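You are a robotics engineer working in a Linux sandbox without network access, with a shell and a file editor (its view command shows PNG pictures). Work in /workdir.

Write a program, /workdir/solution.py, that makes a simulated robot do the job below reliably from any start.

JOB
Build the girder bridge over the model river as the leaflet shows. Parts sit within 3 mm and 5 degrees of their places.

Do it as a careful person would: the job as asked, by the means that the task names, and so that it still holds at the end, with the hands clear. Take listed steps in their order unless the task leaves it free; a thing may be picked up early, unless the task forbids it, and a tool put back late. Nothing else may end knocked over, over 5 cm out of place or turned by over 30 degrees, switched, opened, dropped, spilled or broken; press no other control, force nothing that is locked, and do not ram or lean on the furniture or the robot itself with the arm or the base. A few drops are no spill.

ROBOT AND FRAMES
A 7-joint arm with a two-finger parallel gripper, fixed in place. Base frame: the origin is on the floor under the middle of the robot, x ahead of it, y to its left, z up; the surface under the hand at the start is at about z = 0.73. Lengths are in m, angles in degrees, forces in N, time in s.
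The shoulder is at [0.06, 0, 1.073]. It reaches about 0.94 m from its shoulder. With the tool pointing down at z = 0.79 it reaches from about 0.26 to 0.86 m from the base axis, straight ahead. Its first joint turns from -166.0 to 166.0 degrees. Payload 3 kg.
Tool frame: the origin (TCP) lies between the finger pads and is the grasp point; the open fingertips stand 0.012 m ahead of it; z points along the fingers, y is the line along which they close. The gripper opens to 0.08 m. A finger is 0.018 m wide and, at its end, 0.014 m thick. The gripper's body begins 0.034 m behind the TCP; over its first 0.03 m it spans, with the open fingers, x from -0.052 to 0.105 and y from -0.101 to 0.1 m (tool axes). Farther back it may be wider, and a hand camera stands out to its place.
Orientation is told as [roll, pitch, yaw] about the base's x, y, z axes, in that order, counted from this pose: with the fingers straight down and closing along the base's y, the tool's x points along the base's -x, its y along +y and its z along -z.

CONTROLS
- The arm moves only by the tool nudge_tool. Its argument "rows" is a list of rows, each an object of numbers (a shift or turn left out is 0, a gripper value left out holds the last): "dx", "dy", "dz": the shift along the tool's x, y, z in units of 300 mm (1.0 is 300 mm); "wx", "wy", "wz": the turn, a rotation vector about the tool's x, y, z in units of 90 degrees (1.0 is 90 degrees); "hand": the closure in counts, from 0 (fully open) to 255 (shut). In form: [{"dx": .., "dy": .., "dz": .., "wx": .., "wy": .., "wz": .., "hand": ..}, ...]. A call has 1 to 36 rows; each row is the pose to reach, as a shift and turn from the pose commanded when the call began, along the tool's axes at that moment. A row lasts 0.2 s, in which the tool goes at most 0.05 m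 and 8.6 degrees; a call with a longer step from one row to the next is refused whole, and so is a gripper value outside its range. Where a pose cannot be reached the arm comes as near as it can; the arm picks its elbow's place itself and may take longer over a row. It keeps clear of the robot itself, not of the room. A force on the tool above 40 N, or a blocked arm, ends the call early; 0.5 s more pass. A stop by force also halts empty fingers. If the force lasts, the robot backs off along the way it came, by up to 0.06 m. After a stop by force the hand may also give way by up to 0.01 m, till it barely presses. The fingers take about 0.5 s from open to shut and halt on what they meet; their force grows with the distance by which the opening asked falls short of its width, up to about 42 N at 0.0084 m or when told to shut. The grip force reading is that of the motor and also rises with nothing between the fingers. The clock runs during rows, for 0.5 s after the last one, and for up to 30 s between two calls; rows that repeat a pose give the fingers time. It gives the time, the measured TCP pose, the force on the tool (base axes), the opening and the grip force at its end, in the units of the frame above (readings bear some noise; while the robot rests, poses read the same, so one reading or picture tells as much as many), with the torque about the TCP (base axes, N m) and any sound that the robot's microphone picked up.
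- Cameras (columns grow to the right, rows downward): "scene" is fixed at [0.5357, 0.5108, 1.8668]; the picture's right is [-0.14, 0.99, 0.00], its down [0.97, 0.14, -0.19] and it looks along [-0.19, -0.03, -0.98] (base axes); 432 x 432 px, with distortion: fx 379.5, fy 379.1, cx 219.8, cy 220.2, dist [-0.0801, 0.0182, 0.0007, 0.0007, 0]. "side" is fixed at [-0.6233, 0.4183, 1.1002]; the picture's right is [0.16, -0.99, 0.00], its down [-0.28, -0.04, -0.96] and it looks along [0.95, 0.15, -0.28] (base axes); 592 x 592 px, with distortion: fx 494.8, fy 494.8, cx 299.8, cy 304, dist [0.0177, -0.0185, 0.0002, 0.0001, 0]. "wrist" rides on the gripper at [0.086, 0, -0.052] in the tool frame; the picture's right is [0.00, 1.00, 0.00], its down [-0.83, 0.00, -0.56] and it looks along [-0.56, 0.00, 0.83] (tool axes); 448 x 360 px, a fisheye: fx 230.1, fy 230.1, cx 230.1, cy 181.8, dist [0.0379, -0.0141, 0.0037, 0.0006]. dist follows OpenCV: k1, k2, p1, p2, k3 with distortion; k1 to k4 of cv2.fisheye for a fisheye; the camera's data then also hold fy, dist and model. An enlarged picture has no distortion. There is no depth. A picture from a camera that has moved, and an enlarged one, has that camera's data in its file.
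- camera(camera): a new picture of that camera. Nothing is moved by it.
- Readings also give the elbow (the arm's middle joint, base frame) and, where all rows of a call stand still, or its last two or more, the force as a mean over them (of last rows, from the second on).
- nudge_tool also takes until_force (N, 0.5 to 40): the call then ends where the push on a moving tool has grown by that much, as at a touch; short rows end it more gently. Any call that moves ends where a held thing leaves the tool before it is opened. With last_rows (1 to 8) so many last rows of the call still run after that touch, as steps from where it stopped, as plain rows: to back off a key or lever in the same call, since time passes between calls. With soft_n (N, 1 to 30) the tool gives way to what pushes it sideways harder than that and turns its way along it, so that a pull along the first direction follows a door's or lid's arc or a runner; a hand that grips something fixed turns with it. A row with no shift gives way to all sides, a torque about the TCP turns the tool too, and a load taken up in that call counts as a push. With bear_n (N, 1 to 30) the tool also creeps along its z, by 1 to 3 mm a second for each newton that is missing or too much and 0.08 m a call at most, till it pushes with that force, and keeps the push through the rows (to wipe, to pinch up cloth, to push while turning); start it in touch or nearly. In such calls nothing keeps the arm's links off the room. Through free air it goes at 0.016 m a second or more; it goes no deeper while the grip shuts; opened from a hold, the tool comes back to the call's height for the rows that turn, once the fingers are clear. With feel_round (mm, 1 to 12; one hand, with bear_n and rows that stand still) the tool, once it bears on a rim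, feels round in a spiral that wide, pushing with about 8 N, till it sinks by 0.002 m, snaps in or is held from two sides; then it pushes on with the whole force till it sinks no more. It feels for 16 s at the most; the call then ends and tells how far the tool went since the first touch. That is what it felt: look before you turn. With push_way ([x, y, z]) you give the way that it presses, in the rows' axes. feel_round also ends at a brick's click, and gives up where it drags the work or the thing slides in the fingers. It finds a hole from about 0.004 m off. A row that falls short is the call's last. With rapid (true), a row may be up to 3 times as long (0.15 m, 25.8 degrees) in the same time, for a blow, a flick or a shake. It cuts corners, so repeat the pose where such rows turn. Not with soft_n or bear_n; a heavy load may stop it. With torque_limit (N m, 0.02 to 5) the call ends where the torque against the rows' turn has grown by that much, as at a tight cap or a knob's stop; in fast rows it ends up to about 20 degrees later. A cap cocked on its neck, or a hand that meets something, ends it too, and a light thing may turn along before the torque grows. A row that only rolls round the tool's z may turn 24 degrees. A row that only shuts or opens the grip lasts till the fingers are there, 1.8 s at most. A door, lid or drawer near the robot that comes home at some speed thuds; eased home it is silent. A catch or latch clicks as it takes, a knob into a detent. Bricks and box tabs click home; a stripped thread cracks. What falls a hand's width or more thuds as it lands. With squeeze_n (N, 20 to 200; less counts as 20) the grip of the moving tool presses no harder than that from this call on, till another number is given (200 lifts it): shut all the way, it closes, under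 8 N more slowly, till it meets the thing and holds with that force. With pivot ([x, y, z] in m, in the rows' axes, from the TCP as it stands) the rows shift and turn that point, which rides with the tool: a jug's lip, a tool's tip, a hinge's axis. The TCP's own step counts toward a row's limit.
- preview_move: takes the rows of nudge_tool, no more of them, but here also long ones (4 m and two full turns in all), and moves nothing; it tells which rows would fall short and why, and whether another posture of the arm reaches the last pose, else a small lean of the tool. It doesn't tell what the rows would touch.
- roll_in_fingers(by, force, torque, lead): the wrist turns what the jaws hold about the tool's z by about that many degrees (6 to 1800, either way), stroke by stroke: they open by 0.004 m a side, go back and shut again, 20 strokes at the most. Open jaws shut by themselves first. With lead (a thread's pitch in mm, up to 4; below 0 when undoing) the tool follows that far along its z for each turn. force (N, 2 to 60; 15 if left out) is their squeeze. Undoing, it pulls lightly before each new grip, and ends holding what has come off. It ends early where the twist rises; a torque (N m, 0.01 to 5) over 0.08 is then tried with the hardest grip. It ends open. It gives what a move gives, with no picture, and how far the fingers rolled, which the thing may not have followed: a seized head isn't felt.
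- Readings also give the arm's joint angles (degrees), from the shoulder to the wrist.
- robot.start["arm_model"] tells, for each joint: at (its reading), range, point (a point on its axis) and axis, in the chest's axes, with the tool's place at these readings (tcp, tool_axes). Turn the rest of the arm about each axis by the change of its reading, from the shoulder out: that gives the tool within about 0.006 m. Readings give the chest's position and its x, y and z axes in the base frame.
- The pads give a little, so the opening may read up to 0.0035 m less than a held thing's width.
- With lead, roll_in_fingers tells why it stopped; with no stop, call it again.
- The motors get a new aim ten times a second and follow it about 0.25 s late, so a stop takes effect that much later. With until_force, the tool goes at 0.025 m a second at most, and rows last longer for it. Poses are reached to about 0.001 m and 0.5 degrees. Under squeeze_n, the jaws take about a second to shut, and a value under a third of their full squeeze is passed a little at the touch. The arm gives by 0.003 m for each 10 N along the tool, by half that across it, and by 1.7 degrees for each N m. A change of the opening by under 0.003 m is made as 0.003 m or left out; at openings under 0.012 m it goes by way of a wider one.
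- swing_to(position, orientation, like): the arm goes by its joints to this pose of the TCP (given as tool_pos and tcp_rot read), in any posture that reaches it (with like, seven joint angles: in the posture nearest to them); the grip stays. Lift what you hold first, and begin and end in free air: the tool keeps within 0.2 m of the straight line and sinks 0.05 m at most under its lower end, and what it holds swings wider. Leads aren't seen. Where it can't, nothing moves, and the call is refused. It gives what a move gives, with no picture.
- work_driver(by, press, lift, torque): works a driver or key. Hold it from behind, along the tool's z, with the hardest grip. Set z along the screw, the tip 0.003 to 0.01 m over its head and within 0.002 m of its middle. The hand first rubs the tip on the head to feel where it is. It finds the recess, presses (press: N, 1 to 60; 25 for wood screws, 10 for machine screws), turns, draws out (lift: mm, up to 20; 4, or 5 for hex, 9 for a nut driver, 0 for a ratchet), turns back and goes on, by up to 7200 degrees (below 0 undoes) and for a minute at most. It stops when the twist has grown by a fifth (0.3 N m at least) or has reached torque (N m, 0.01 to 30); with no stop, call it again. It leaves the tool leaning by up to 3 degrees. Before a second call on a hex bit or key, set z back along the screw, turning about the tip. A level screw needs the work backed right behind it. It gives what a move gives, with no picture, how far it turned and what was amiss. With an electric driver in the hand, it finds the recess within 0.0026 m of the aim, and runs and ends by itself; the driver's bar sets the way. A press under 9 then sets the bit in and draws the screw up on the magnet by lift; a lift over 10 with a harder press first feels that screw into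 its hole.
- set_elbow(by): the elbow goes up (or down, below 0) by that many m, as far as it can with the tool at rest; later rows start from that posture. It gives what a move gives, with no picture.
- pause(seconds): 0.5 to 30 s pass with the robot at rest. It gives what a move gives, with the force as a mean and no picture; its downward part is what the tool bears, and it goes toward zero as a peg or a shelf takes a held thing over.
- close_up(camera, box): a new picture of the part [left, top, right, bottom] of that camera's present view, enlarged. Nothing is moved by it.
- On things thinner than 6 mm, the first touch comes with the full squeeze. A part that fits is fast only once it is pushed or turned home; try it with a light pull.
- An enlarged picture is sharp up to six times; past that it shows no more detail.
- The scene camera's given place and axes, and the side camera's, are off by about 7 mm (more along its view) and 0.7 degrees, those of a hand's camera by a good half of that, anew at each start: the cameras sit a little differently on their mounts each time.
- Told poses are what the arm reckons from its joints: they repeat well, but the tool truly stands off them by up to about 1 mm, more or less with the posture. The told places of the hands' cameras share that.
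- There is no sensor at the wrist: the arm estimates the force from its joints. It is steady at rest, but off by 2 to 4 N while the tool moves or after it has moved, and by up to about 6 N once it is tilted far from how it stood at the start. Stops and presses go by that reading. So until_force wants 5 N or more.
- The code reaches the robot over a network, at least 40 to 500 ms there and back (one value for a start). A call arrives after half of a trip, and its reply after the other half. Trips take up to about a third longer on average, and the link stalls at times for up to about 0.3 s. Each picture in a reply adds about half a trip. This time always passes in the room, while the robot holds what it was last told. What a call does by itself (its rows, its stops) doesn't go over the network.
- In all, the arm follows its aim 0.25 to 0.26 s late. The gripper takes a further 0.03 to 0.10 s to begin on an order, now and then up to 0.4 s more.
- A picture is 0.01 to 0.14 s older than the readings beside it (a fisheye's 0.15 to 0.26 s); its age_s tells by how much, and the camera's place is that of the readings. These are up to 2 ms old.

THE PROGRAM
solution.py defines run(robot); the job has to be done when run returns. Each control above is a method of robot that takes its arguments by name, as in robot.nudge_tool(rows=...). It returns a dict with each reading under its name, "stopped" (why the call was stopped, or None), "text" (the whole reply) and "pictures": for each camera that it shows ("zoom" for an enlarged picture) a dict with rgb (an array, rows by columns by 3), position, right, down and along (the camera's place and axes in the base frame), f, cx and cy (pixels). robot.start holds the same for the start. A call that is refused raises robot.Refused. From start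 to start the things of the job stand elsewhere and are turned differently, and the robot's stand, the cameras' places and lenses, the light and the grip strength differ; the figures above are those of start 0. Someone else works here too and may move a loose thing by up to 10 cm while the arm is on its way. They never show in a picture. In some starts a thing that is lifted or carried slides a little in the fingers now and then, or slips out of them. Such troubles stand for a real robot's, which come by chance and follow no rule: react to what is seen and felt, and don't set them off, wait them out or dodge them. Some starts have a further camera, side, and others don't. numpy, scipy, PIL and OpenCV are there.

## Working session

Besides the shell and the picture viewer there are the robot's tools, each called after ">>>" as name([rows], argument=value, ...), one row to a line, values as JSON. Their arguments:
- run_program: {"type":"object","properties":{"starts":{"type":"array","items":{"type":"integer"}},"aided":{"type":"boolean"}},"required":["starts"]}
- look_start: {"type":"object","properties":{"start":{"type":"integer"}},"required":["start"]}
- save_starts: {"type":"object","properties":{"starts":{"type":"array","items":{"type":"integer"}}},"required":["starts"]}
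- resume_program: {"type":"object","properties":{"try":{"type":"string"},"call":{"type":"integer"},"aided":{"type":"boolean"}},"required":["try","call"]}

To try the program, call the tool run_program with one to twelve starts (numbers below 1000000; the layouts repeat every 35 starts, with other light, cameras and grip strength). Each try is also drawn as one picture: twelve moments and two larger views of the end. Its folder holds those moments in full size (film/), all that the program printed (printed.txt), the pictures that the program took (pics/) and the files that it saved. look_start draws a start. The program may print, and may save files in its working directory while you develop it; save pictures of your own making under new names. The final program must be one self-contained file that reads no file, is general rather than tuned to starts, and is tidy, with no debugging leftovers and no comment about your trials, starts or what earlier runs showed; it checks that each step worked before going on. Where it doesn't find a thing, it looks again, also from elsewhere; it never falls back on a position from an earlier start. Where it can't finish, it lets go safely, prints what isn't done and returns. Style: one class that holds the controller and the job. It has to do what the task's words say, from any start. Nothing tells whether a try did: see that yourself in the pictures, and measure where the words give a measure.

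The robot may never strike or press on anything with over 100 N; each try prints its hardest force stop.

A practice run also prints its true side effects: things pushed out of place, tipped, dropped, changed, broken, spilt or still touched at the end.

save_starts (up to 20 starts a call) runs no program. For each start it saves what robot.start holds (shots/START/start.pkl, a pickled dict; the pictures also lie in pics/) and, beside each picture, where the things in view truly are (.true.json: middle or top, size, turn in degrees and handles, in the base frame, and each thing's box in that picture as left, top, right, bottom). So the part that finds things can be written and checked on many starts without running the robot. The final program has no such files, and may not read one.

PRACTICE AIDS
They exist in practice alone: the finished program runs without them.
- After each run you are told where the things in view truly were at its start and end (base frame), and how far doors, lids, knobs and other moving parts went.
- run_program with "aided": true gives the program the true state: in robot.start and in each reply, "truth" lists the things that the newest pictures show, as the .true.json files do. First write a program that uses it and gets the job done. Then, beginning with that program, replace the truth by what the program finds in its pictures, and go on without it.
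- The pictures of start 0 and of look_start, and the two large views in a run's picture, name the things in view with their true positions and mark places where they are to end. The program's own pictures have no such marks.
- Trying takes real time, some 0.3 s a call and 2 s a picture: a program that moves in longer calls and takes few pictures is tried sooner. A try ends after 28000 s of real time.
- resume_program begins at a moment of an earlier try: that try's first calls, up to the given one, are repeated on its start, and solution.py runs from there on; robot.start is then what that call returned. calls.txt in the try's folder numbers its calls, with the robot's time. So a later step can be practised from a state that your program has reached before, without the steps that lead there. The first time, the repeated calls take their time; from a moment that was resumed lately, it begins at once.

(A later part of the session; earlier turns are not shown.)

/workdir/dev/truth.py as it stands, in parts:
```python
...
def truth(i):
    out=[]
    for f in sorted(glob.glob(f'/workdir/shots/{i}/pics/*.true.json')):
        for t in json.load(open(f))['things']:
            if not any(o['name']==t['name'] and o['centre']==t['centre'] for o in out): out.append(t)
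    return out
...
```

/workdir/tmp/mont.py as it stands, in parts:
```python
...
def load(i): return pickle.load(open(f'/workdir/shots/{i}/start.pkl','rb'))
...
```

```bash
cd /workdir; cat dev/ms.py dev/m.py dev/truth.py dev/meas.py tmp/cal.py; tail -60 solution.py
```

```text
import sys,cv2,numpy as np,pickle
# usage: ms.py pkl out cols scale idx...
S=pickle.load(open(sys.argv[1],'rb'))
if len(sys.argv)==2:
    print([(i,s['tag'],'F' if 'model' in s['pic'] else int(s['pic']['f'])) for i,s in enumerate(S)]); sys.exit()
out=sys.argv[2]; cols=int(sys.argv[3]); sc=float(sys.argv[4]); idx=[int(v) for v in sys.argv[5:]]
ims=[cv2.resize(S[i]['pic']['rgb'][:,:,::-1],None,fx=sc,fy=sc,interpolation=cv2.INTER_CUBIC if sc>1 else cv2.INTER_AREA) for i in idx]
H=max(i.shape[0] for i in ims); W=max(i.shape[1] for i in ims)
rows=(len(ims)+cols-1)//cols
M=np.zeros((rows*H,cols*W,3),np.uint8)
for k,i in enumerate(ims):
    r,c=divmod(k,cols); M[r*H:r*H+i.shape[0],c*W:c*W+i.shape[1]]=i
    cv2.putText(M,f"{idx[k]} {S[idx[k]]['tag']}",(c*W+3,r*H+14),0,0.5,(0,255,255),1)
cv2.imwrite(out,M)
import sys,cv2,numpy as np
# usage: m.py out cols scale files...
out=sys.argv[1]; cols=int(sys.argv[2]); sc=float(sys.argv[3]); fs=sys.argv[4:]
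ims=[cv2.imread(f) for f in fs]
ims=[cv2.resize(i,None,fx=sc,fy=sc,interpolation=cv2.INTER_CUBIC if sc>1 else cv2.INTER_AREA) for i in ims]
H=max(i.shape[0] for i in ims); W=max(i.shape[1] for i in ims)
rows=(len(ims)+cols-1)//cols
M=np.zeros((rows*H,cols*W,3),np.uint8)
for k,i in enumerate(ims):
    r,c=divmod(k,cols); M[r*H:r*H+i.shape[0],c*W:c*W+i.shape[1]]=i
    cv2.putText(M,fs[k].split('/')[-1][:-4],(c*W+3,r*H+14),0,0.45,(0,255,255),1)
cv2.imwrite(out,M)
import json,glob,numpy as np
def truth(i):
    out=[]
    for f in sorted(glob.glob(f'/workdir/shots/{i}/pics/*.true.json')):
        for t in json.load(open(f))['things']:
            if not any(o['name']==t['name'] and o['centre']==t['centre'] for o in out): out.append(t)
    return out
if __name__=='__main__':
  for i in range(35):
    T=truth(i)
    print('==',i,len(T))
    s=''
    for t in sorted(T,key=lambda t:t['name']):
        c=t['centre']
        s+=f" {t['name'].split()[-1][:5]}({c[0]:.2f},{c[1]:.2f},{c[2]:.3f},r{np.hypot(c[0]-.06,c[1]):.2f},y{t['yaw']:.0f}"+(f",T{t['tilt']}" if t['tilt'] else '')+")"
    print(s)
import pickle,numpy as np,cv2
from scipy.spatial.transform import Rotation as Rot
from scipy.optimize import least_squares
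from scipy.ndimage import map_coordinates, gaussian_filter
def T6(v):
    T=np.eye(4); T[:3,:3]=Rot.from_rotvec(v[3:]).as_matrix(); T[:3,3]=v[:3]; return T
def camT(pic):
    M=np.array([pic['right'],pic['down'],pic['along']]).T; u,_,vt=np.linalg.svd(M); T=np.eye(4); T[:3,:3]=u@vt; T[:3,3]=pic['position']; return T
def proj(pic,Tco,P):
    v=P@Tco[:3,:3].T+Tco[:3,3]; return v[...,:2]/v[...,2:]*pic['f']+[pic['cx'],pic['cy']]
def rect(pic,Tco,o,ex,ey,w,h,s):
    xs=np.arange(w[0],w[1],1/s); ys=np.arange(h[1],h[0],-1/s)
    P=(np.array(o)+xs[None,:,None]*np.array(ex)+ys[:,None,None]*np.array(ey))/1000
    uv=proj(pic,Tco,P).astype(np.float32)
    im=cv2.remap(pic['rgb'],uv[...,0],uv[...,1],cv2.INTER_CUBIC)
    return im,xs,ys
def ticks(im,w,h,s,step=5,gam=1):
    im=np.ascontiguousarray((255*(im/255.)**gam).astype(np.uint8)[:,:,::-1])
    for x in range(int(np.ceil(w[0])),int(w[1])+1):
        if x%step==0:
            u=int(round((x-w[0])*s)); im[::4,min(u,im.shape[1]-1)]=(255,255,0); cv2.putText(im,str(x),(u+2,10),0,.35,(255,0,255),1)
    for y in range(int(np.ceil(h[0])),int(h[1])+1):
        if y%step==0:
            u=int(round((h[1]-y)*s)); im[min(u,im.shape[0]-1),::4]=(255,255,0); cv2.putText(im,str(y),(2,u-2),0,.35,(255,0,255),1)
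    return im
def rectpts(a,b,z,step=2):
    P=[];D=[]
    for sx in (-1,1):
        for t in np.arange(-b+2,b-1.9,step): P.append([sx*a,t,z]);D.append([0,1,0])
        for t in np.arange(-a+2,a-1.9,step): P.append([t,sx*b,z]);D.append([1,0,0])
    return np.array(P)/1000,np.array(D,float)
def search(pic,Tco,P,D,sig):
    img=gaussian_filter(np.sqrt(pic['rgb'].astype(float)),(.7,.7,0))
    uv=proj(pic,Tco,P); t=proj(pic,Tco,P+D*1e-4)-uv; t/=np.linalg.norm(t,axis=1)[:,None]; n=np.c_[-t[:,1],t[:,0]]
    off=np.arange(-3*sig-1,3*sig+1.01,.25)
    Q=uv[:,None,None]+off[None,:,None,None]*n[:,None,None]+np.array([-2,0,2])[None,None,:,None]*t[:,None,None]
    pr=np.stack([map_coordinates(img[...,c],[Q[...,1],Q[...,0]],order=3,mode='nearest') for c in range(3)],-1).mean(2)
    g=np.linalg.norm(np.gradient(pr,axis=1),axis=2)
    pk=np.zeros_like(g); pk[:,1:-1]=g[:,1:-1]*((g[:,1:-1]>=g[:,:-2])&(g[:,1:-1]>=g[:,2:]))
    k=(pk*np.exp(-off**2/2/sig**2)).argmax(1); ok=(uv>3).all(1)&(uv<444).all(1)&(g[np.arange(len(k)),k]>.03)
    return uv+off[k][:,None]*n,n,ok
import sys; sys.path.insert(0,'dev')
from meas import *
S=pickle.load(open('runs/005_start1/shots.pkl','rb'))
def pose(x,y,z,yaw): return np.array([x,y,z,0,0,np.radians(yaw)])
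def cat(*a): return np.vstack([x[0] for x in a]),np.vstack([x[1] for x in a])
def beamtop():
    P,D=rectpts(6,52,0,1); k=np.abs(P[:,1])>.040; return P[k],D[k]
objs={'base':[pose(.442,.447,.746,42),rectpts(145,65,0,5),[21,22,23,25]],
 'cap':[pose(.141,.592,.748,-46),rectpts(19,45,0),[9,11,12,14]],
 'pier':[pose(.218,.664,.784,135),rectpts(16,40,0),[16,17,19]],
 'beam':[pose(.248,.527,.758,-19),beamtop(),[1,2,4,5,7]]}
names=list(objs)
x=np.r_[[0,-.003,0,0,0,0],np.concatenate([objs[n][0][[0,1,2,5]] for n in names])]
def unpack(x,j): v=x[6+4*j:10+4*j]; return T6([v[0],v[1],v[2],0,0,v[3]])
for sig in (6,4,3,2,1.5,1.5):
    C=[]
    for j,n in enumerate(names):
        P,D=objs[n][1]
        for i in objs[n][2]:
            pic=S[i]['pic']; q,nn,ok=search(pic,np.linalg.inv(camT(pic)@T6(x[:6]))@unpack(x,j),P,D,sig*pic['f']/600); C.append((j,i,P[ok],q[ok],nn[ok]))
    def res(x,lst=False):
        r=[((proj(S[i]['pic'],np.linalg.inv(camT(S[i]['pic'])@T6(x[:6]))@unpack(x,j),P)-q)*nn).sum(1)*600/S[i]['pic']['f'] for j,i,P,q,nn in C]
        return r if lst else np.concatenate(r)
    x=least_squares(res,x,loss='cauchy',f_scale=sig/2,x_scale=1e-3).x
print('he',x[:3]*1000,np.degrees(x[3:6]))
for j,n in enumerate(names): v=x[6+4*j:10+4*j]; print(n,v[:3].round(4),np.degrees(v[3]).round(2))
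for c,r in zip(C,res(x,True)): print(c[1],len(r),np.median(np.abs(r)).round(2),end='; ')
pickle.dump((x[:6],{n:unpack(x,j) for j,n in enumerate(names)}),open('tmp/cal1.pkl','wb'))
        while True:
            d=s.cR.T@(p-s.cp); w=Rot.from_matrix(s.cR.T@R).as_rotvec(degrees=True)
            n=max(1,int(np.ceil(max(np.linalg.norm(d)/step,np.linalg.norm(w)/turn))))
            m=min(n,36-hold); rows=[]
            for k in list(range(1,m+1))+[m]*hold:
                a=d*k/n/0.3; b=w*k/n/90
                row=dict(dx=a[0],dy=a[1],dz=a[2],wx=b[0],wy=b[1],wz=b[2])
                if hand is not None: row['hand']=hand
                rows.append({k:float(v) for k,v in row.items()})
            t=time.time(); r=s.take(s.r.nudge_tool(rows=rows,**kw)); s.dt=time.time()-t
            s.cp=s.cp+s.cR@d*m/n; s.cR=s.cR@Rot.from_rotvec(w*m/n,degrees=True).as_matrix()
            if r['stopped']: s.cp=s.p.copy(); s.cR=s.R.copy(); print('STOP',r['stopped']); return r
            if m==n: return r
    def swing(s,p,R,like=None):
        e=Rot.from_matrix(R@R0).as_euler('xyz',degrees=True)
        kw={} if like is None else dict(like=like)
        r=s.take(s.r.swing_to(position=[float(v) for v in p],orientation=[float(v) for v in e],**kw)); s.cp=np.array(p,float); s.cR=R.copy(); return r
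    def keep(s,pic,tag):
        s.shots.append(dict(tag=tag,pic=pic,p=s.p.copy(),R=s.R.copy(),width=s.last['width'],q=s.last['joint angles']))
    def wrist(s,tag=''):
        r=s.r.camera(camera='wrist'); s.wp=r['pictures']['wrist']; s.keep(s.wp,tag); return s.wp
    def px(s,X):
        c=s.wp; M=np.array([c['right'],c['down'],c['along']]); v=M@(np.array(X)-c['position'])
        rr=np.hypot(v[0],v[1]); th=np.arctan2(rr,v[2]); k=c['dist']; td=th*(1+k[0]*th**2+k[1]*th**4+k[2]*th**6+k[3]*th**8)
        return np.array([c['cx']+c['f']*td*v[0]/rr,c['cy']+c['fy']*td*v[1]/rr])
    def zoom(s,box,tag='',cam='wrist'):
        r=s.r.close_up(camera=cam,box=[int(v) for v in box]); s.keep(r['pictures']['zoom'],tag); return r
    def zoom_at(s,X,half,tag=''):
        u=s.px(X); return s.zoom([max(0,u[0]-half),max(0,u[1]-half*.8),min(448,u[0]+half),min(360,u[1]+half*.8)],tag)
    def look_at(s,X,yaw,dist,pitch=0):
        R=Rot.from_euler('z',yaw,degrees=True).as_matrix()@ori(0,pitch)
        cam=np.array([.086,0,-.052]); al=np.array([-.5610,0,.8278])
        p=np.array(X)-R@(cam+al*dist); return p,R
    def save(s): pickle.dump(s.shots,open('shots.pkl','wb'))
    def side(s,X,half,tag,cam='side'):
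        c=s.r.start['pictures'][cam]; M=np.array([c['right'],c['down'],c['along']]); v=M@(np.array(X)-c['position'])
        u=np.array([c['cx'],c['cy']])+c['f']*v[:2]/v[2]; h=half*c['f']/v[2]
        n=c['rgb'].shape[0]
        return s.zoom([max(0,u[0]-h),max(0,u[1]-h),min(n,u[0]+h),min(n,u[1]+h)],tag,cam)
    def info(s,tag):
        r=s.last; print(tag,r['t'],r['tool_pos'],r['tcp_rot'],'F',r['wrist_force'],'w',r['width'],r['finger_force'],r['stopped'],'err',((s.p-s.cp)*1000).round(1),Rot.from_matrix(s.R@s.cR.T).as_rotvec(degrees=True).round(2))
def run(robot):
    a=Arm(robot); T={}
    def note(r):
        for t in r['truth']: T[(t['name'],round(t['centre'][0],2),round(t['centre'][1],2))]=t
        a.shots[-1]['truth']=r['truth']
    note(a.zoom([0,0,432,432],'scene','scene'))
    L=list(T.values()); b=[t for t in L if t['name']=='river base'][0]
    def az(X): return np.degrees(np.arctan2(X[1],X[0]-.06))
    def over(X,tag,wide):
        X=np.array([X[0]-.06,X[1]]); r=np.linalg.norm(X); X=X*min(r,.62)/r; R=Rot.from_euler('z',az([X[0]+.06,X[1]]),degrees=True).as_matrix()@ori(0,22)
        p=np.array([X[0]+.06,X[1],1.13])-R@[.086,0,-.052]
        a.move(p,R,hold=2); a.wp=dict(robot.start['pictures']['wrist'])
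        note(a.zoom([110,10,350,250],tag))
        if wide: note(a.zoom([30,10,430,300],tag+'_wide'))
    a.move([a.p[0],a.p[1],1.06],a.R)
    over(b['centre'],'base',True)
    for g in sorted([t for t in L if 'girder' in t['name']],key=lambda t:-az(t['centre'])):
        th=np.radians(g['yaw']); ey=np.array([-np.sin(th),np.cos(th),0]); over(np.array(g['centre'])-ey*.16,'board',True)
    a.save()
```

```bash
cd /workdir; python dev/ms.py runs/008_start35/shots.pkl; python dev/ms.py runs/008_start35/shots.pkl tmp/a.png 4 1 0 1 2 3 4 5 6; python dev/ms.py runs/008_start38/shots.pkl tmp/b.png 4 1 0 1 2 3 4 5 6
```

```text
[(0, 'scene', 372), (1, 'base', 316), (2, 'base_wide', 147), (3, 'board', 316), (4, 'board_wide', 147), (5, 'board', 316), (6, 'board_wide', 147)]
```

View /workdir/tmp/a.png

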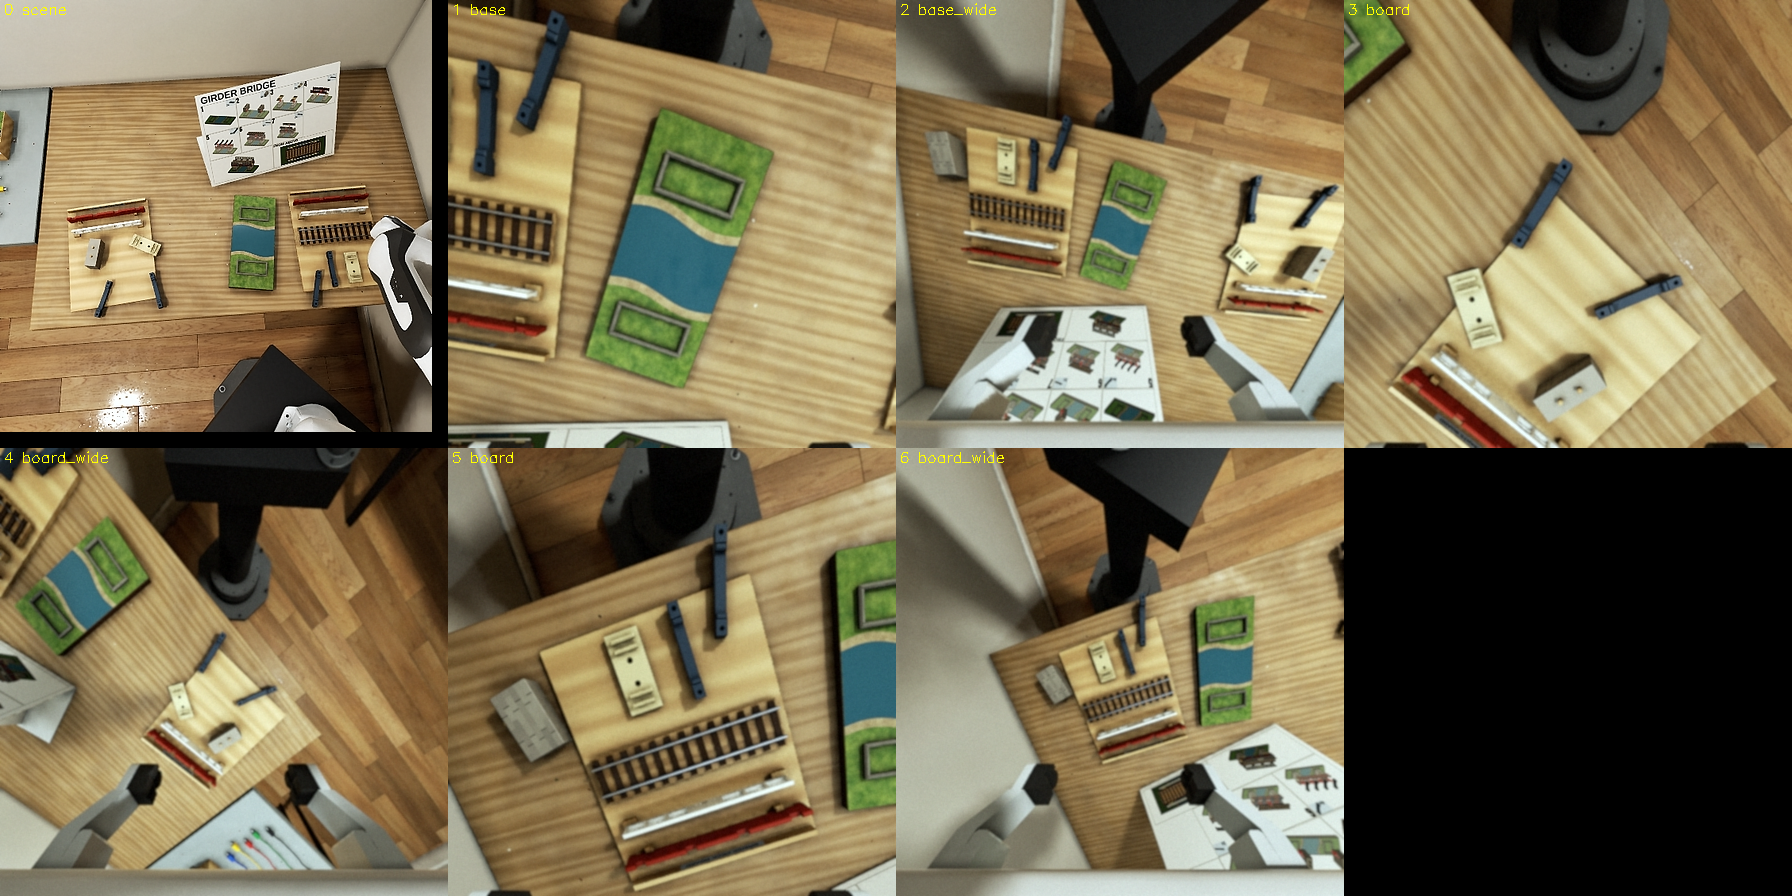

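View /workdir/tmp/b.png

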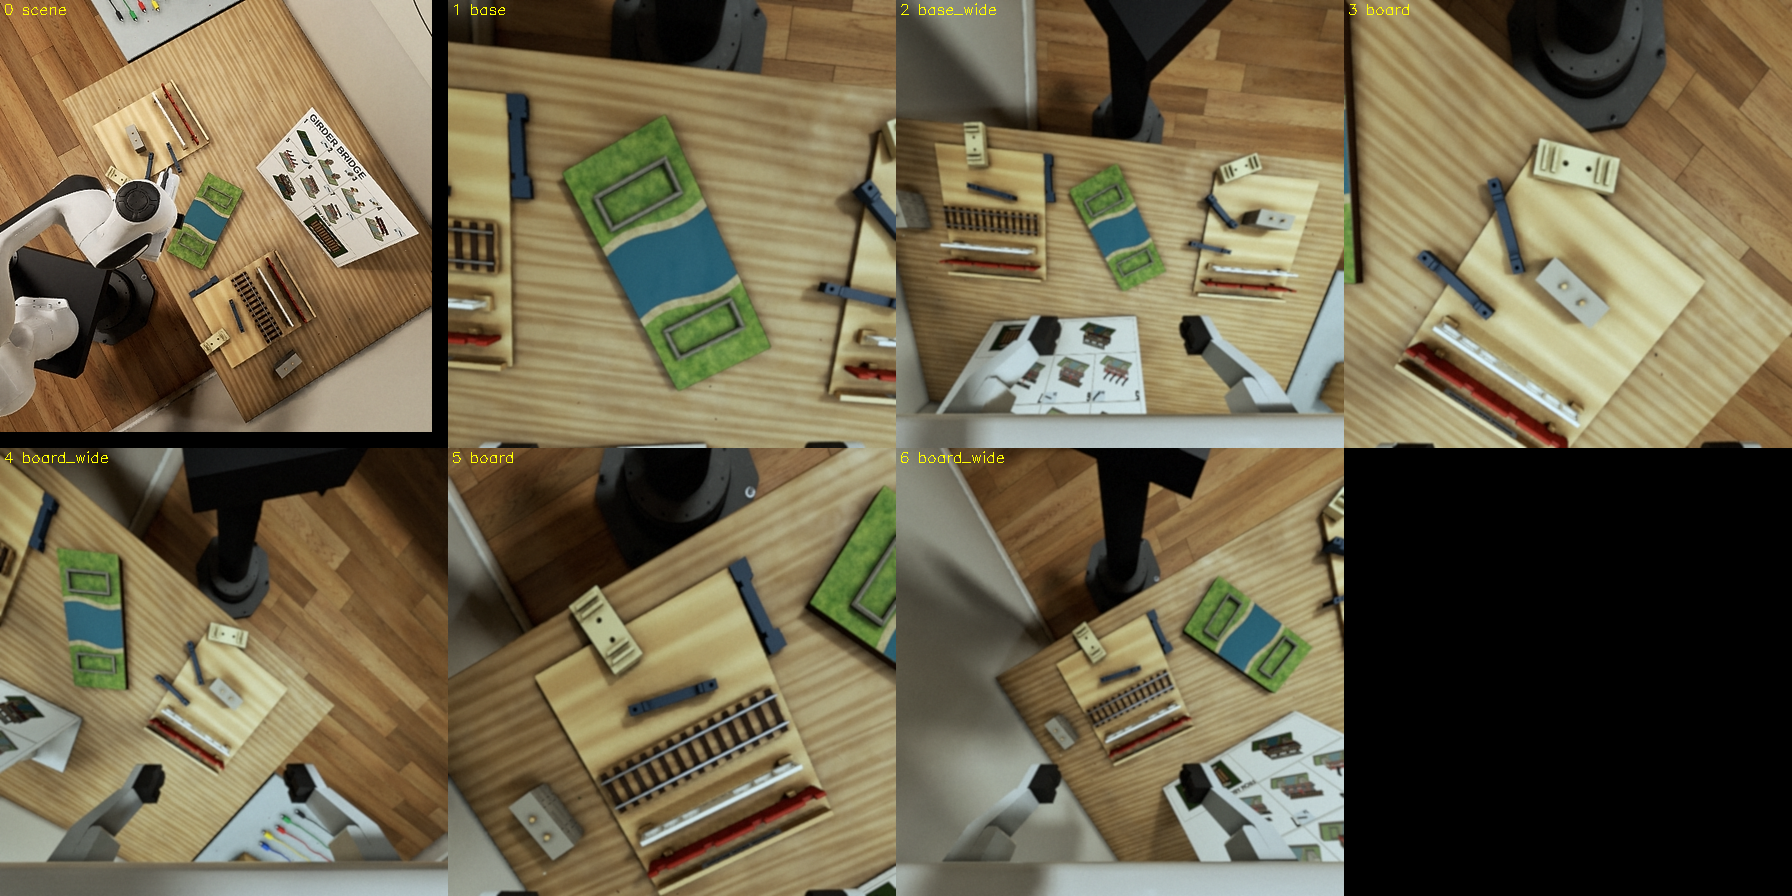

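```bash
cd /workdir; python dev/ms.py runs/006_start1/shots.pkl; python dev/ms.py runs/005_start1/shots.pkl; python dev/ms.py runs/006_start1/shots.pkl tmp/a.png 4 1 4 5 6 7 11 12 13 14 18 19 20 21; python dev/ms.py runs/005_start1/shots.pkl tmp/b.png 4 1 1 2 4 7 9 11 12 14 16 17 19 21
```

```text
[(0, 'hand_y', 1363), (1, 'hand_y', 2752), (2, 'hand_x', 1031), (3, 'hand_x', 3983), (4, 'girder_over', 216), (5, 'girder_down', 216), (6, 'girder', 'F'), (7, 'girder_held', 216), (8, 'girder', 1391), (9, 'girder', 4022), (10, 'girder_end', 4022), (11, 'rail_over', 216), (12, 'rail_down', 216), (13, 'rail', 'F'), (14, 'rail_held', 216), (15, 'rail', 1391), (16, 'rail', 4022), (17, 'rail_end', 4022), (18, 'track_over', 216), (19, 'track_down', 216), (20, 'track', 'F'), (21, 'track_held', 216), (22, 'track', 1391), (23, 'track', 4022), (24, 'track_end', 4022), (25, 'track', 1391), (26, 'track', 3638), (27, 'track', 1391)]
[(0, 'beam_top', 'F'), (1, 'beam_top', 604), (2, 'beam_top', 1376), (3, 'beam_side', 'F'), (4, 'beam_side', 605), (5, 'beam_side', 1395), (6, 'beam_end', 'F'), (7, 'beam_end', 829), (8, 'cap_top', 'F'), (9, 'cap_top', 651), (10, 'cap_side', 'F'), (11, 'cap_side', 651), (12, 'cap_side', 1414), (13, 'cap_end', 'F'), (14, 'cap_end', 829), (15, 'pier_side', 'F'), (16, 'pier_side', 651), (17, 'pier_side', 1437), (18, 'pier_top', 'F'), (19, 'pier_top', 650), (20, 'base_top', 'F'), (21, 'base_top', 331), (22, 'base_top', 849), (23, 'base_top', 855), (24, 'base_side', 'F'), (25, 'base_side', 651), (26, 'track_top', 'F'), (27, 'track_top', 331), (28, 'track_top', 959), (29, 'track_side', 'F'), (30, 'track_side', 331), (31, 'track_side', 955), (32, 'track_side', 1107), (33, 'rail_side', 'F'), (34, 'rail_side', 331), (35, 'rail_side', 955), (36, 'rail_side', 1124), (37, 'rail_top',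 'F'), (38, 'rail_top', 938), (39, 'gird_side', 'F'), (40, 'gird_side', 269), (41, 'gird_side', 896), (42, 'gird_side', 1076), (43, 'rail_end', 'F'), (44, 'rail_end', 638), (45, 'rail_end', 1113), (46, 'rail_end', 596)]
```

View /workdir/tmp/a.png

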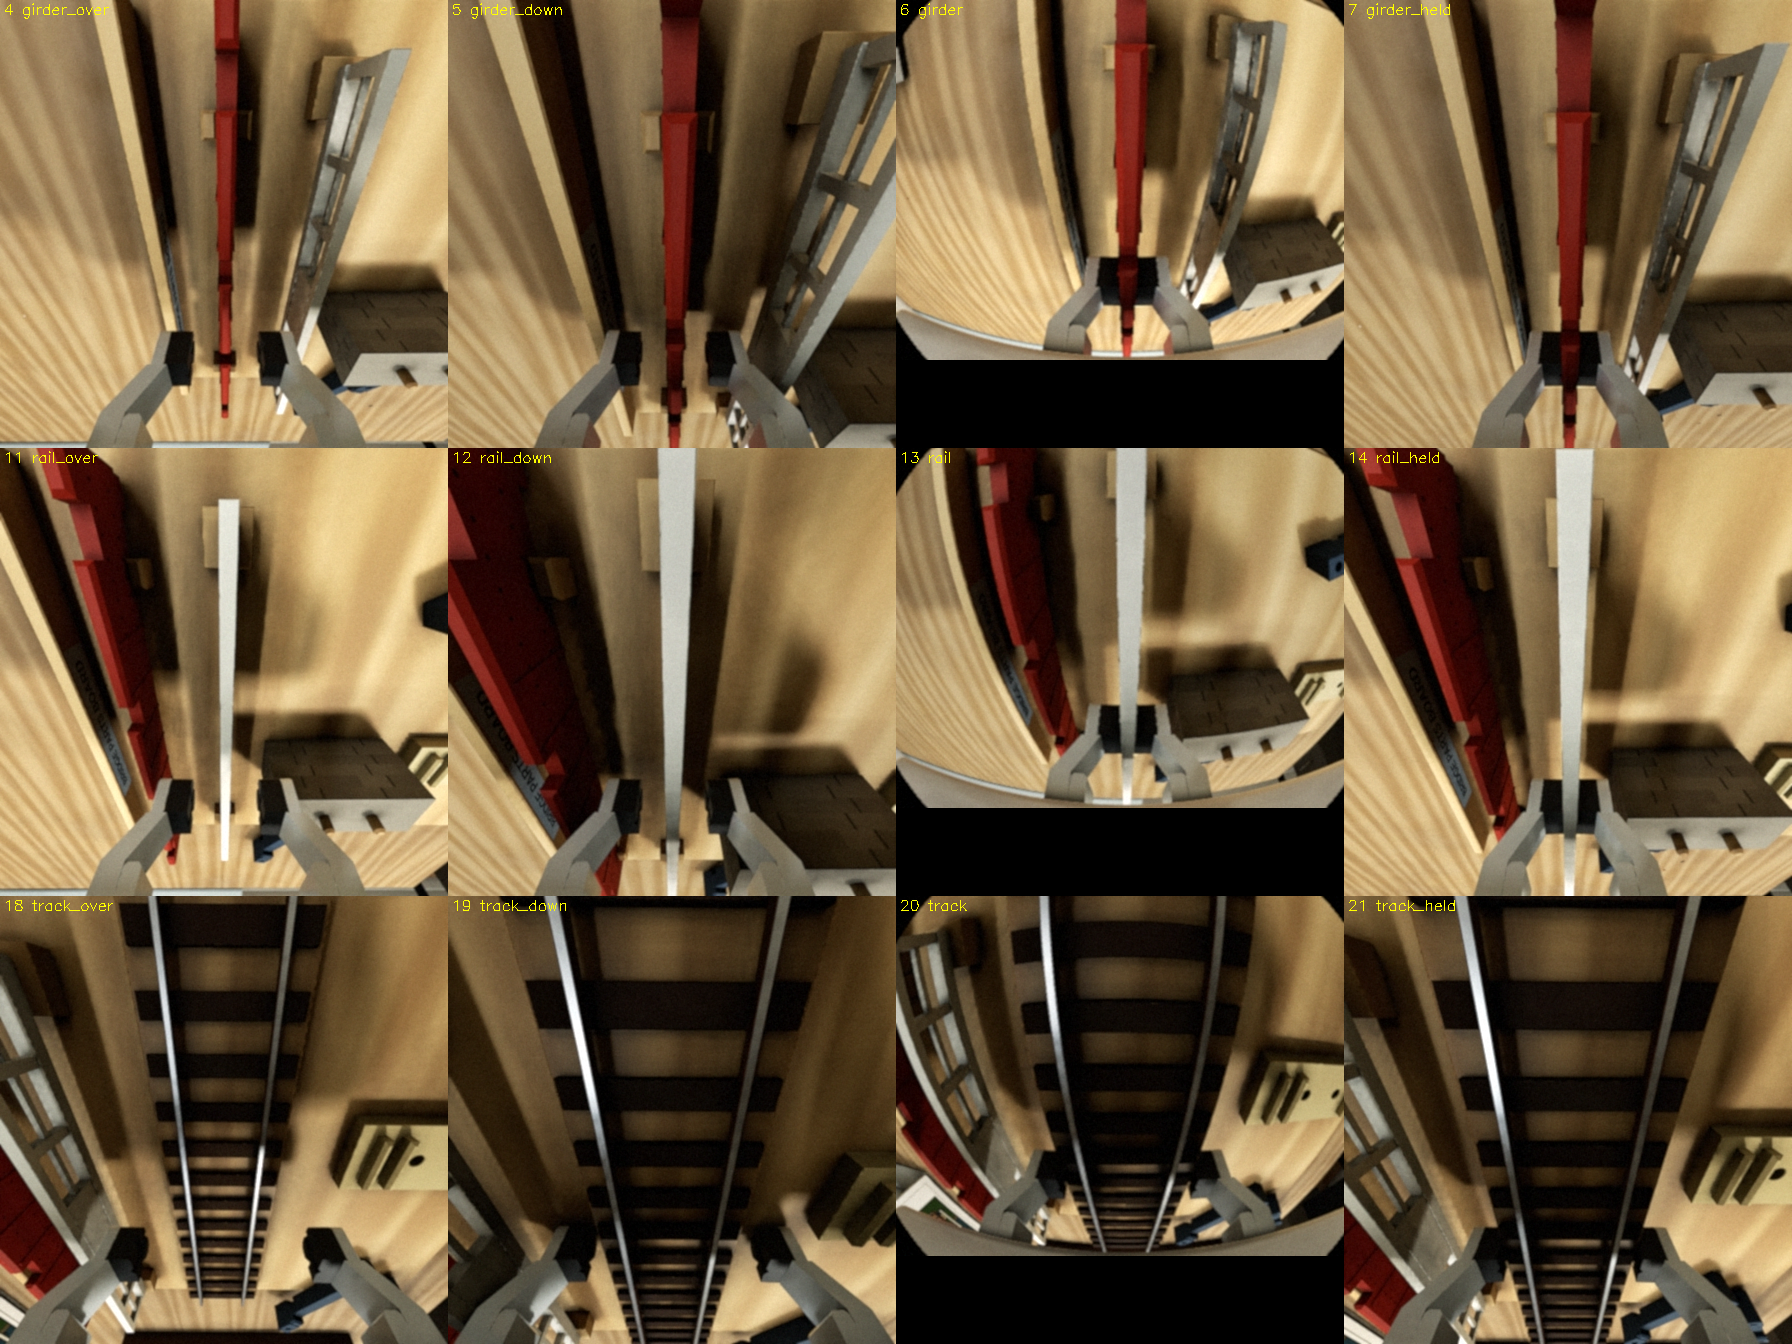

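View /workdir/tmp/b.png

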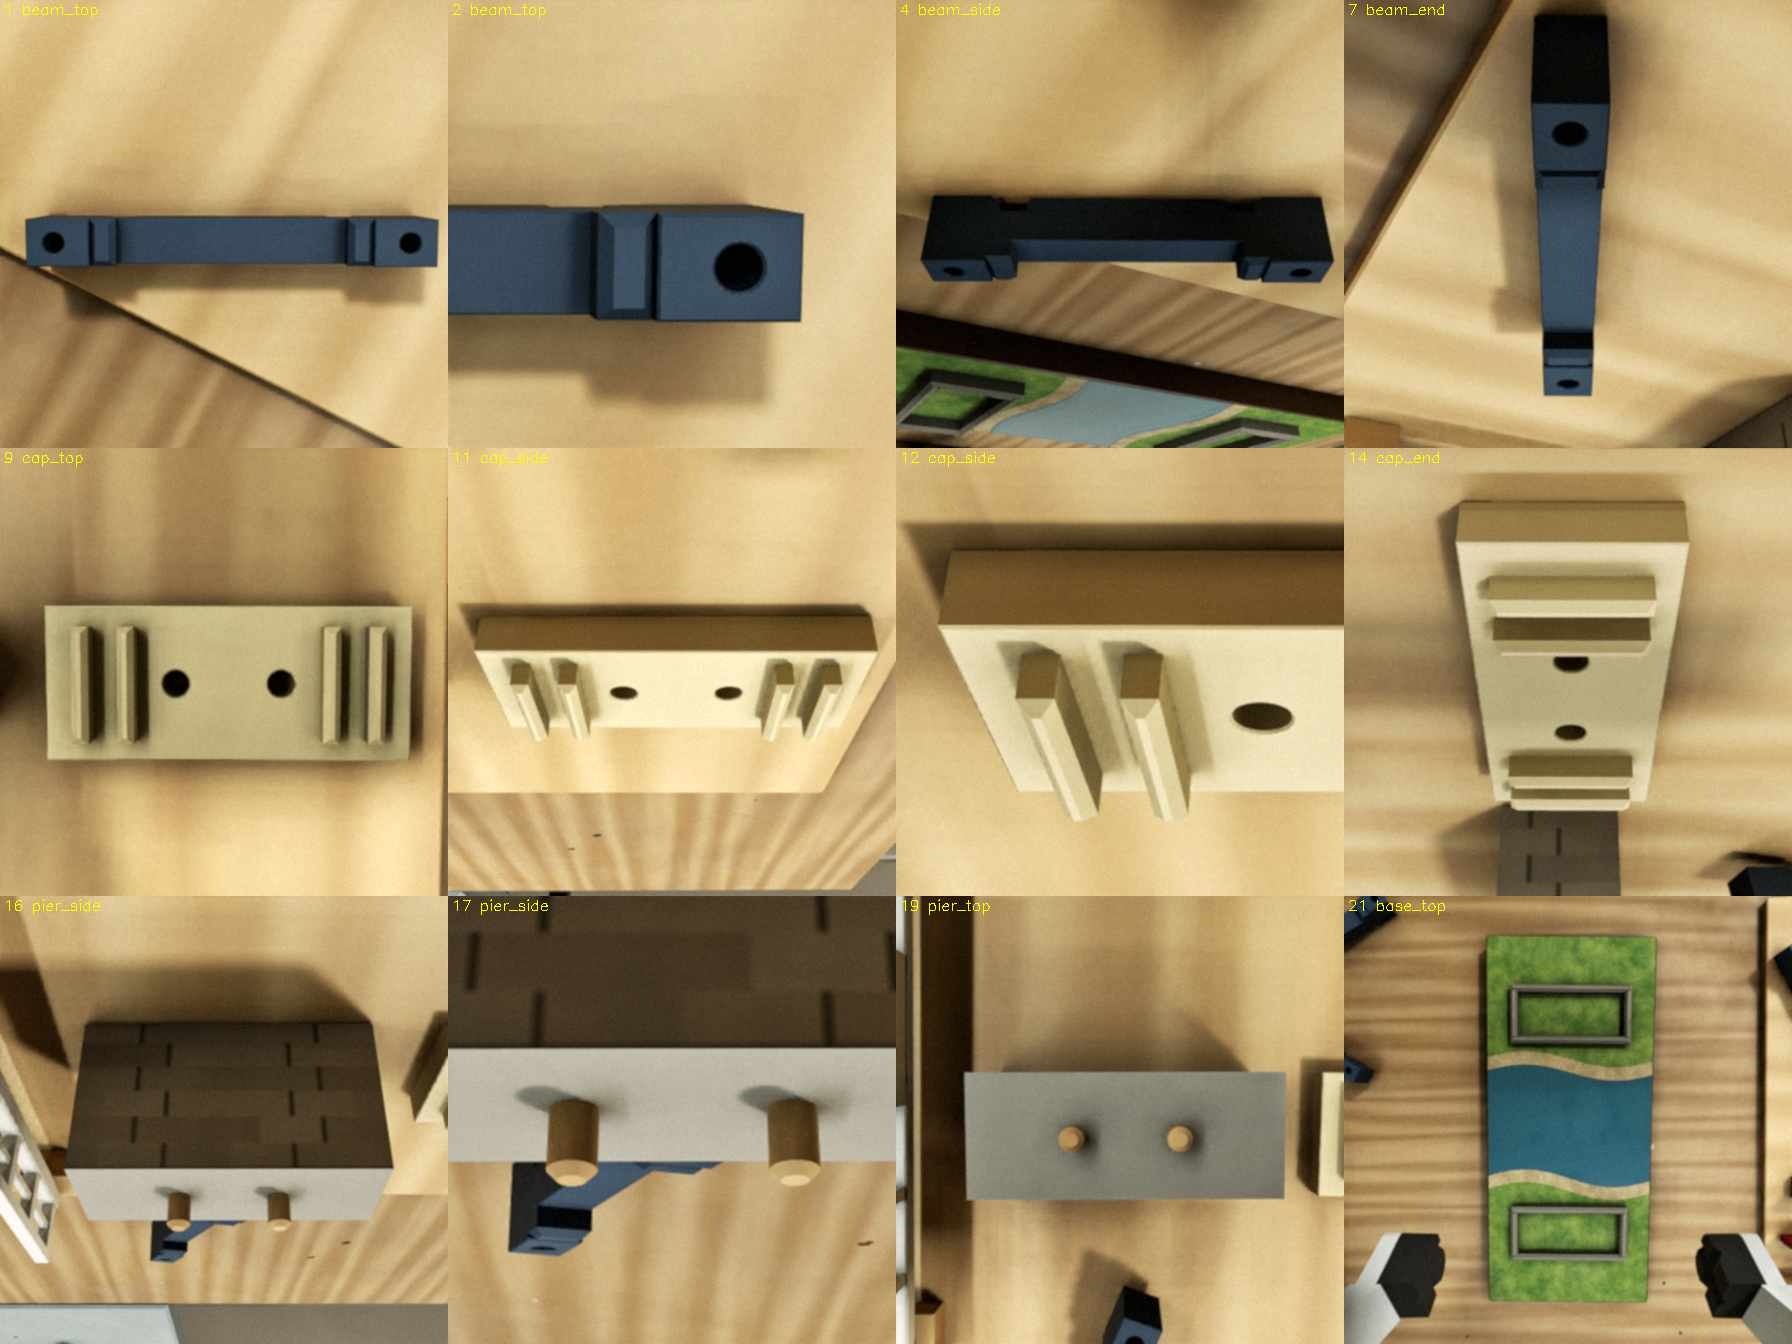

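```bash
cd /workdir; cat > tmp/c1.py <<'E'
import sys; sys.path.insert(0,'dev')
from truth import *; import pickle
for i in range(35):
    T=truth(i); s=pickle.load(open(f'shots/{i}/start.pkl','rb'))
    b=[t for t in T if t['name']=='river base']; l=[t for t in T if 'leaflet' in t['name']]
    print(i,s['tool_pos'],[round(v) for v in s['tcp_rot']],round(s['joint angles'][6]),b[0]['centre'] if b else None,(l[0]['centre'],l[0]['yaw'],l[0]['size']) if l else None,[t['yaw'] for t in T if 'board' in t['name']])
S=pickle.load(open('runs/006_start1/shots.pkl','rb'))
im=S[14]['pic']['rgb'].astype(float)
print(im[60:66,205:255,1].mean(0).round().astype(int))
print(im[200:206,205:255,1].mean(0).round().astype(int))
S=pickle.load(open('runs/005_start1/shots.pkl','rb'))
im=S[16]['pic']['rgb'].astype(float)
print(im[262:282,150:170,1].mean(1).round().astype(int))
im=S[2]['pic']['rgb'].astype(float)
print(im[300:330,100:104,0].mean(1).round().astype(int))
print(im[20:40,100:120,1].std(),S[2]['pic'].keys())
E
python tmp/c1.py
```

```text
0 [0.3777, 0.4132, 1.0398] [0, 0, 0] 52 [0.358, 0.445, 0.742] ([0.643, 0.626, 0.863], -33.0, [0.42, 0.193, 0.265]) [-44.0]
1 [0.0133, 0.465, 0.9884] [0, 0, 0] 91 [0.442, 0.447, 0.742] None [-46.0]
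2 [0.3873, 0.3883, 1.057] [0, 0, 0] 50 [0.496, 0.458, 0.742] None [-45.0]
3 [0.2898, 0.3888, 0.9789] [0, 0, 0] 59 [0.427, 0.447, 0.742] None [-44.0]
4 [0.0851, 0.4382, 0.9907] [0, 0, 0] 83 [0.451, 0.407, 0.742] None [-50.0]
5 [0.3751, 0.4152, 1.0285] [0, 0, 0] 53 [0.412, 0.468, 0.742] ([0.659, 0.658, 0.863], -42.0, [0.42, 0.193, 0.265]) [-45.0]
6 [0.0734, 0.4541, 1.0014] [0, 0, 0] 84 [0.35, 0.439, 0.742] None [-47.0]
7 [0.0696, 0.4919, 1.0609] [0, 0, 0] 86 [0.496, 0.46, 0.742] None [-42.0]
8 [0.3862, 0.3428, 1.0191] [0, 0, 0] 46 [0.268, 0.432, 0.742] ([0.598, 0.658, 0.863], -49.0, [0.42, 0.193, 0.265]) [-33.0]
9 [0.0672, 0.5122, 1.0021] [0, 0, 0] 89 [0.482, 0.413, 0.742] None [-42.0]
10 [0.5092, 0.2329, 0.9913] [0, 0, 0] 27 [0.381, 0.417, 0.742] ([0.62, 0.614, 0.863], -46.0, [0.42, 0.193, 0.265]) [-37.0]
11 [0.4486, 0.1642, 0.995] [0, 0, 0] 23 [0.437, 0.302, 0.742] None [-40.0]
12 [0.3794, 0.3028, 1.0349] [0, 0, 0] 43 [0.414, 0.363, 0.742] None [-37.0, -49.0]
13 [0.4785, 0.0793, 1.0478] [0, 0, 0] 11 [0.53, 0.081, 0.742] None [-92.0]
14 [0.0035, 0.5296, 0.9929] [0, 0, 0] 96 [0.445, 0.448, 0.742] None [-47.0]
15 [0.0571, 0.5459, 0.9842] [0, 0, 0] 90 [0.268, 0.503, 0.742] None [-41.0]
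16 [0.4298, 0.2606, 1.0568] [0, 0, 0] 35 [0.513, 0.018, 0.742] None [-96.0]
17 [0.4577, 0.1057, 1.0039] [0, 0, 0] 15 [0.459, 0.54, 0.742] None [-42.0]
18 [0.2557, 0.4216, 1.0226] [0, 0, 0] 65 [0.36, 0.455, 0.742] None [-50.0]
19 [0.4119, 0.256, 1.0739] [0, 0, 0] 36 [0.374, 0.389, 0.742] None [-30.0]
20 [0.3936, 0.2838, 0.9944] [0, 0, 0] 40 [0.221, 0.482, 0.742] ([0.584, 0.632, 0.863], -35.0, [0.42, 0.193, 0.265]) [-39.0]
21 [0.0084, 0.4018, 1.0731] [0, 0, 0] 82 [0.427, 0.55, 0.742] None []
22 [0.5063, 0.0748, 1.0787] [0, 0, 0] 10 [0.349, 0.495, 0.742] None [-48.0]
23 [0.251, 0.4974, 0.9915] [0, 0, 0] 69 [0.446, 0.489, 0.742] None [-48.0]
24 [0.3706, 0.1557, 1.0592] [0, 0, 0] 27 [0.557, 0.38, 0.742] None []
25 [0.4263, 0.3303, 1.0645] [0, 0, 0] 42 [0.432, 0.451, 0.742] None [-47.0]
26 [0.4732, -0.1046, 1.0246] [0, 0, 0] -10 [0.646, 0.052, 0.742] None [-100.0]
27 [0.4148, 0.2656, 0.9964] [0, 0, 0] 37 [0.28, 0.485, 0.742] None [-48.0]
28 [0.4678, 0.1282, 1.0138] [0, 0, 0] 17 [0.436, 0.424, 0.742] None [-44.0]
29 [0.246, 0.4184, 0.9755] [0, 0, 0] 66 [0.45, 0.462, 0.742] None [-47.0]
30 [0.2082, 0.4243, 1.0022] [0, 0, 0] 70 [0.319, 0.424, 0.742] None [-51.0]
31 [0.4091, 0.284, 1.0186] [0, 0, 0] 39 [0.466, 0.444, 0.742] None [-47.0]
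32 [0.3965, 0.28, 1.0297] [0, 0, 0] 40 [0.382, 0.464, 0.742] None [-50.0]
33 [0.048, 0.3957, 1.0469] [0, 0, 0] 82 [0.317, 0.364, 0.742] None [-54.0]
34 [0.3605, 0.4282, 1.0256] [0, 0, 0] 55 [0.506, 0.525, 0.742] None [-47.0]
[154 154 157 156 152 150 154 172 199 218 222 222 218 217 216 216 218 218
 215 216 216 216 218 218 216 217 214 215 213 212 214 214 215 214 216 218
 216 216 217 216 208 178 140 119 111 111 110 112 112 112]
[ 90  91  93  92  91  89  88  90  91  97 138 190 213 216 218 217 217 215
 216 219 218 215 215 218 216 216 218 216 217 218 216 218 218 216 204 170
 133 122 121 122 121 116  99  72  53  46  42  41  42  42]
[ 49  49  49  48  49  49  48  46  40  52 104 161 190 194 193 193 193 192
 190 191]
[ 53  53  53  52  52  53  52  53  53  54  54  52  49  47  67  94 106 105
 105 106 105 105 104 105 108 110 109 110 110 113]
2.481813852810077 dict_keys(['position', 'right', 'down', 'along', 'f', 'cx', 'cy', 'age_s', 'rgb'])
```

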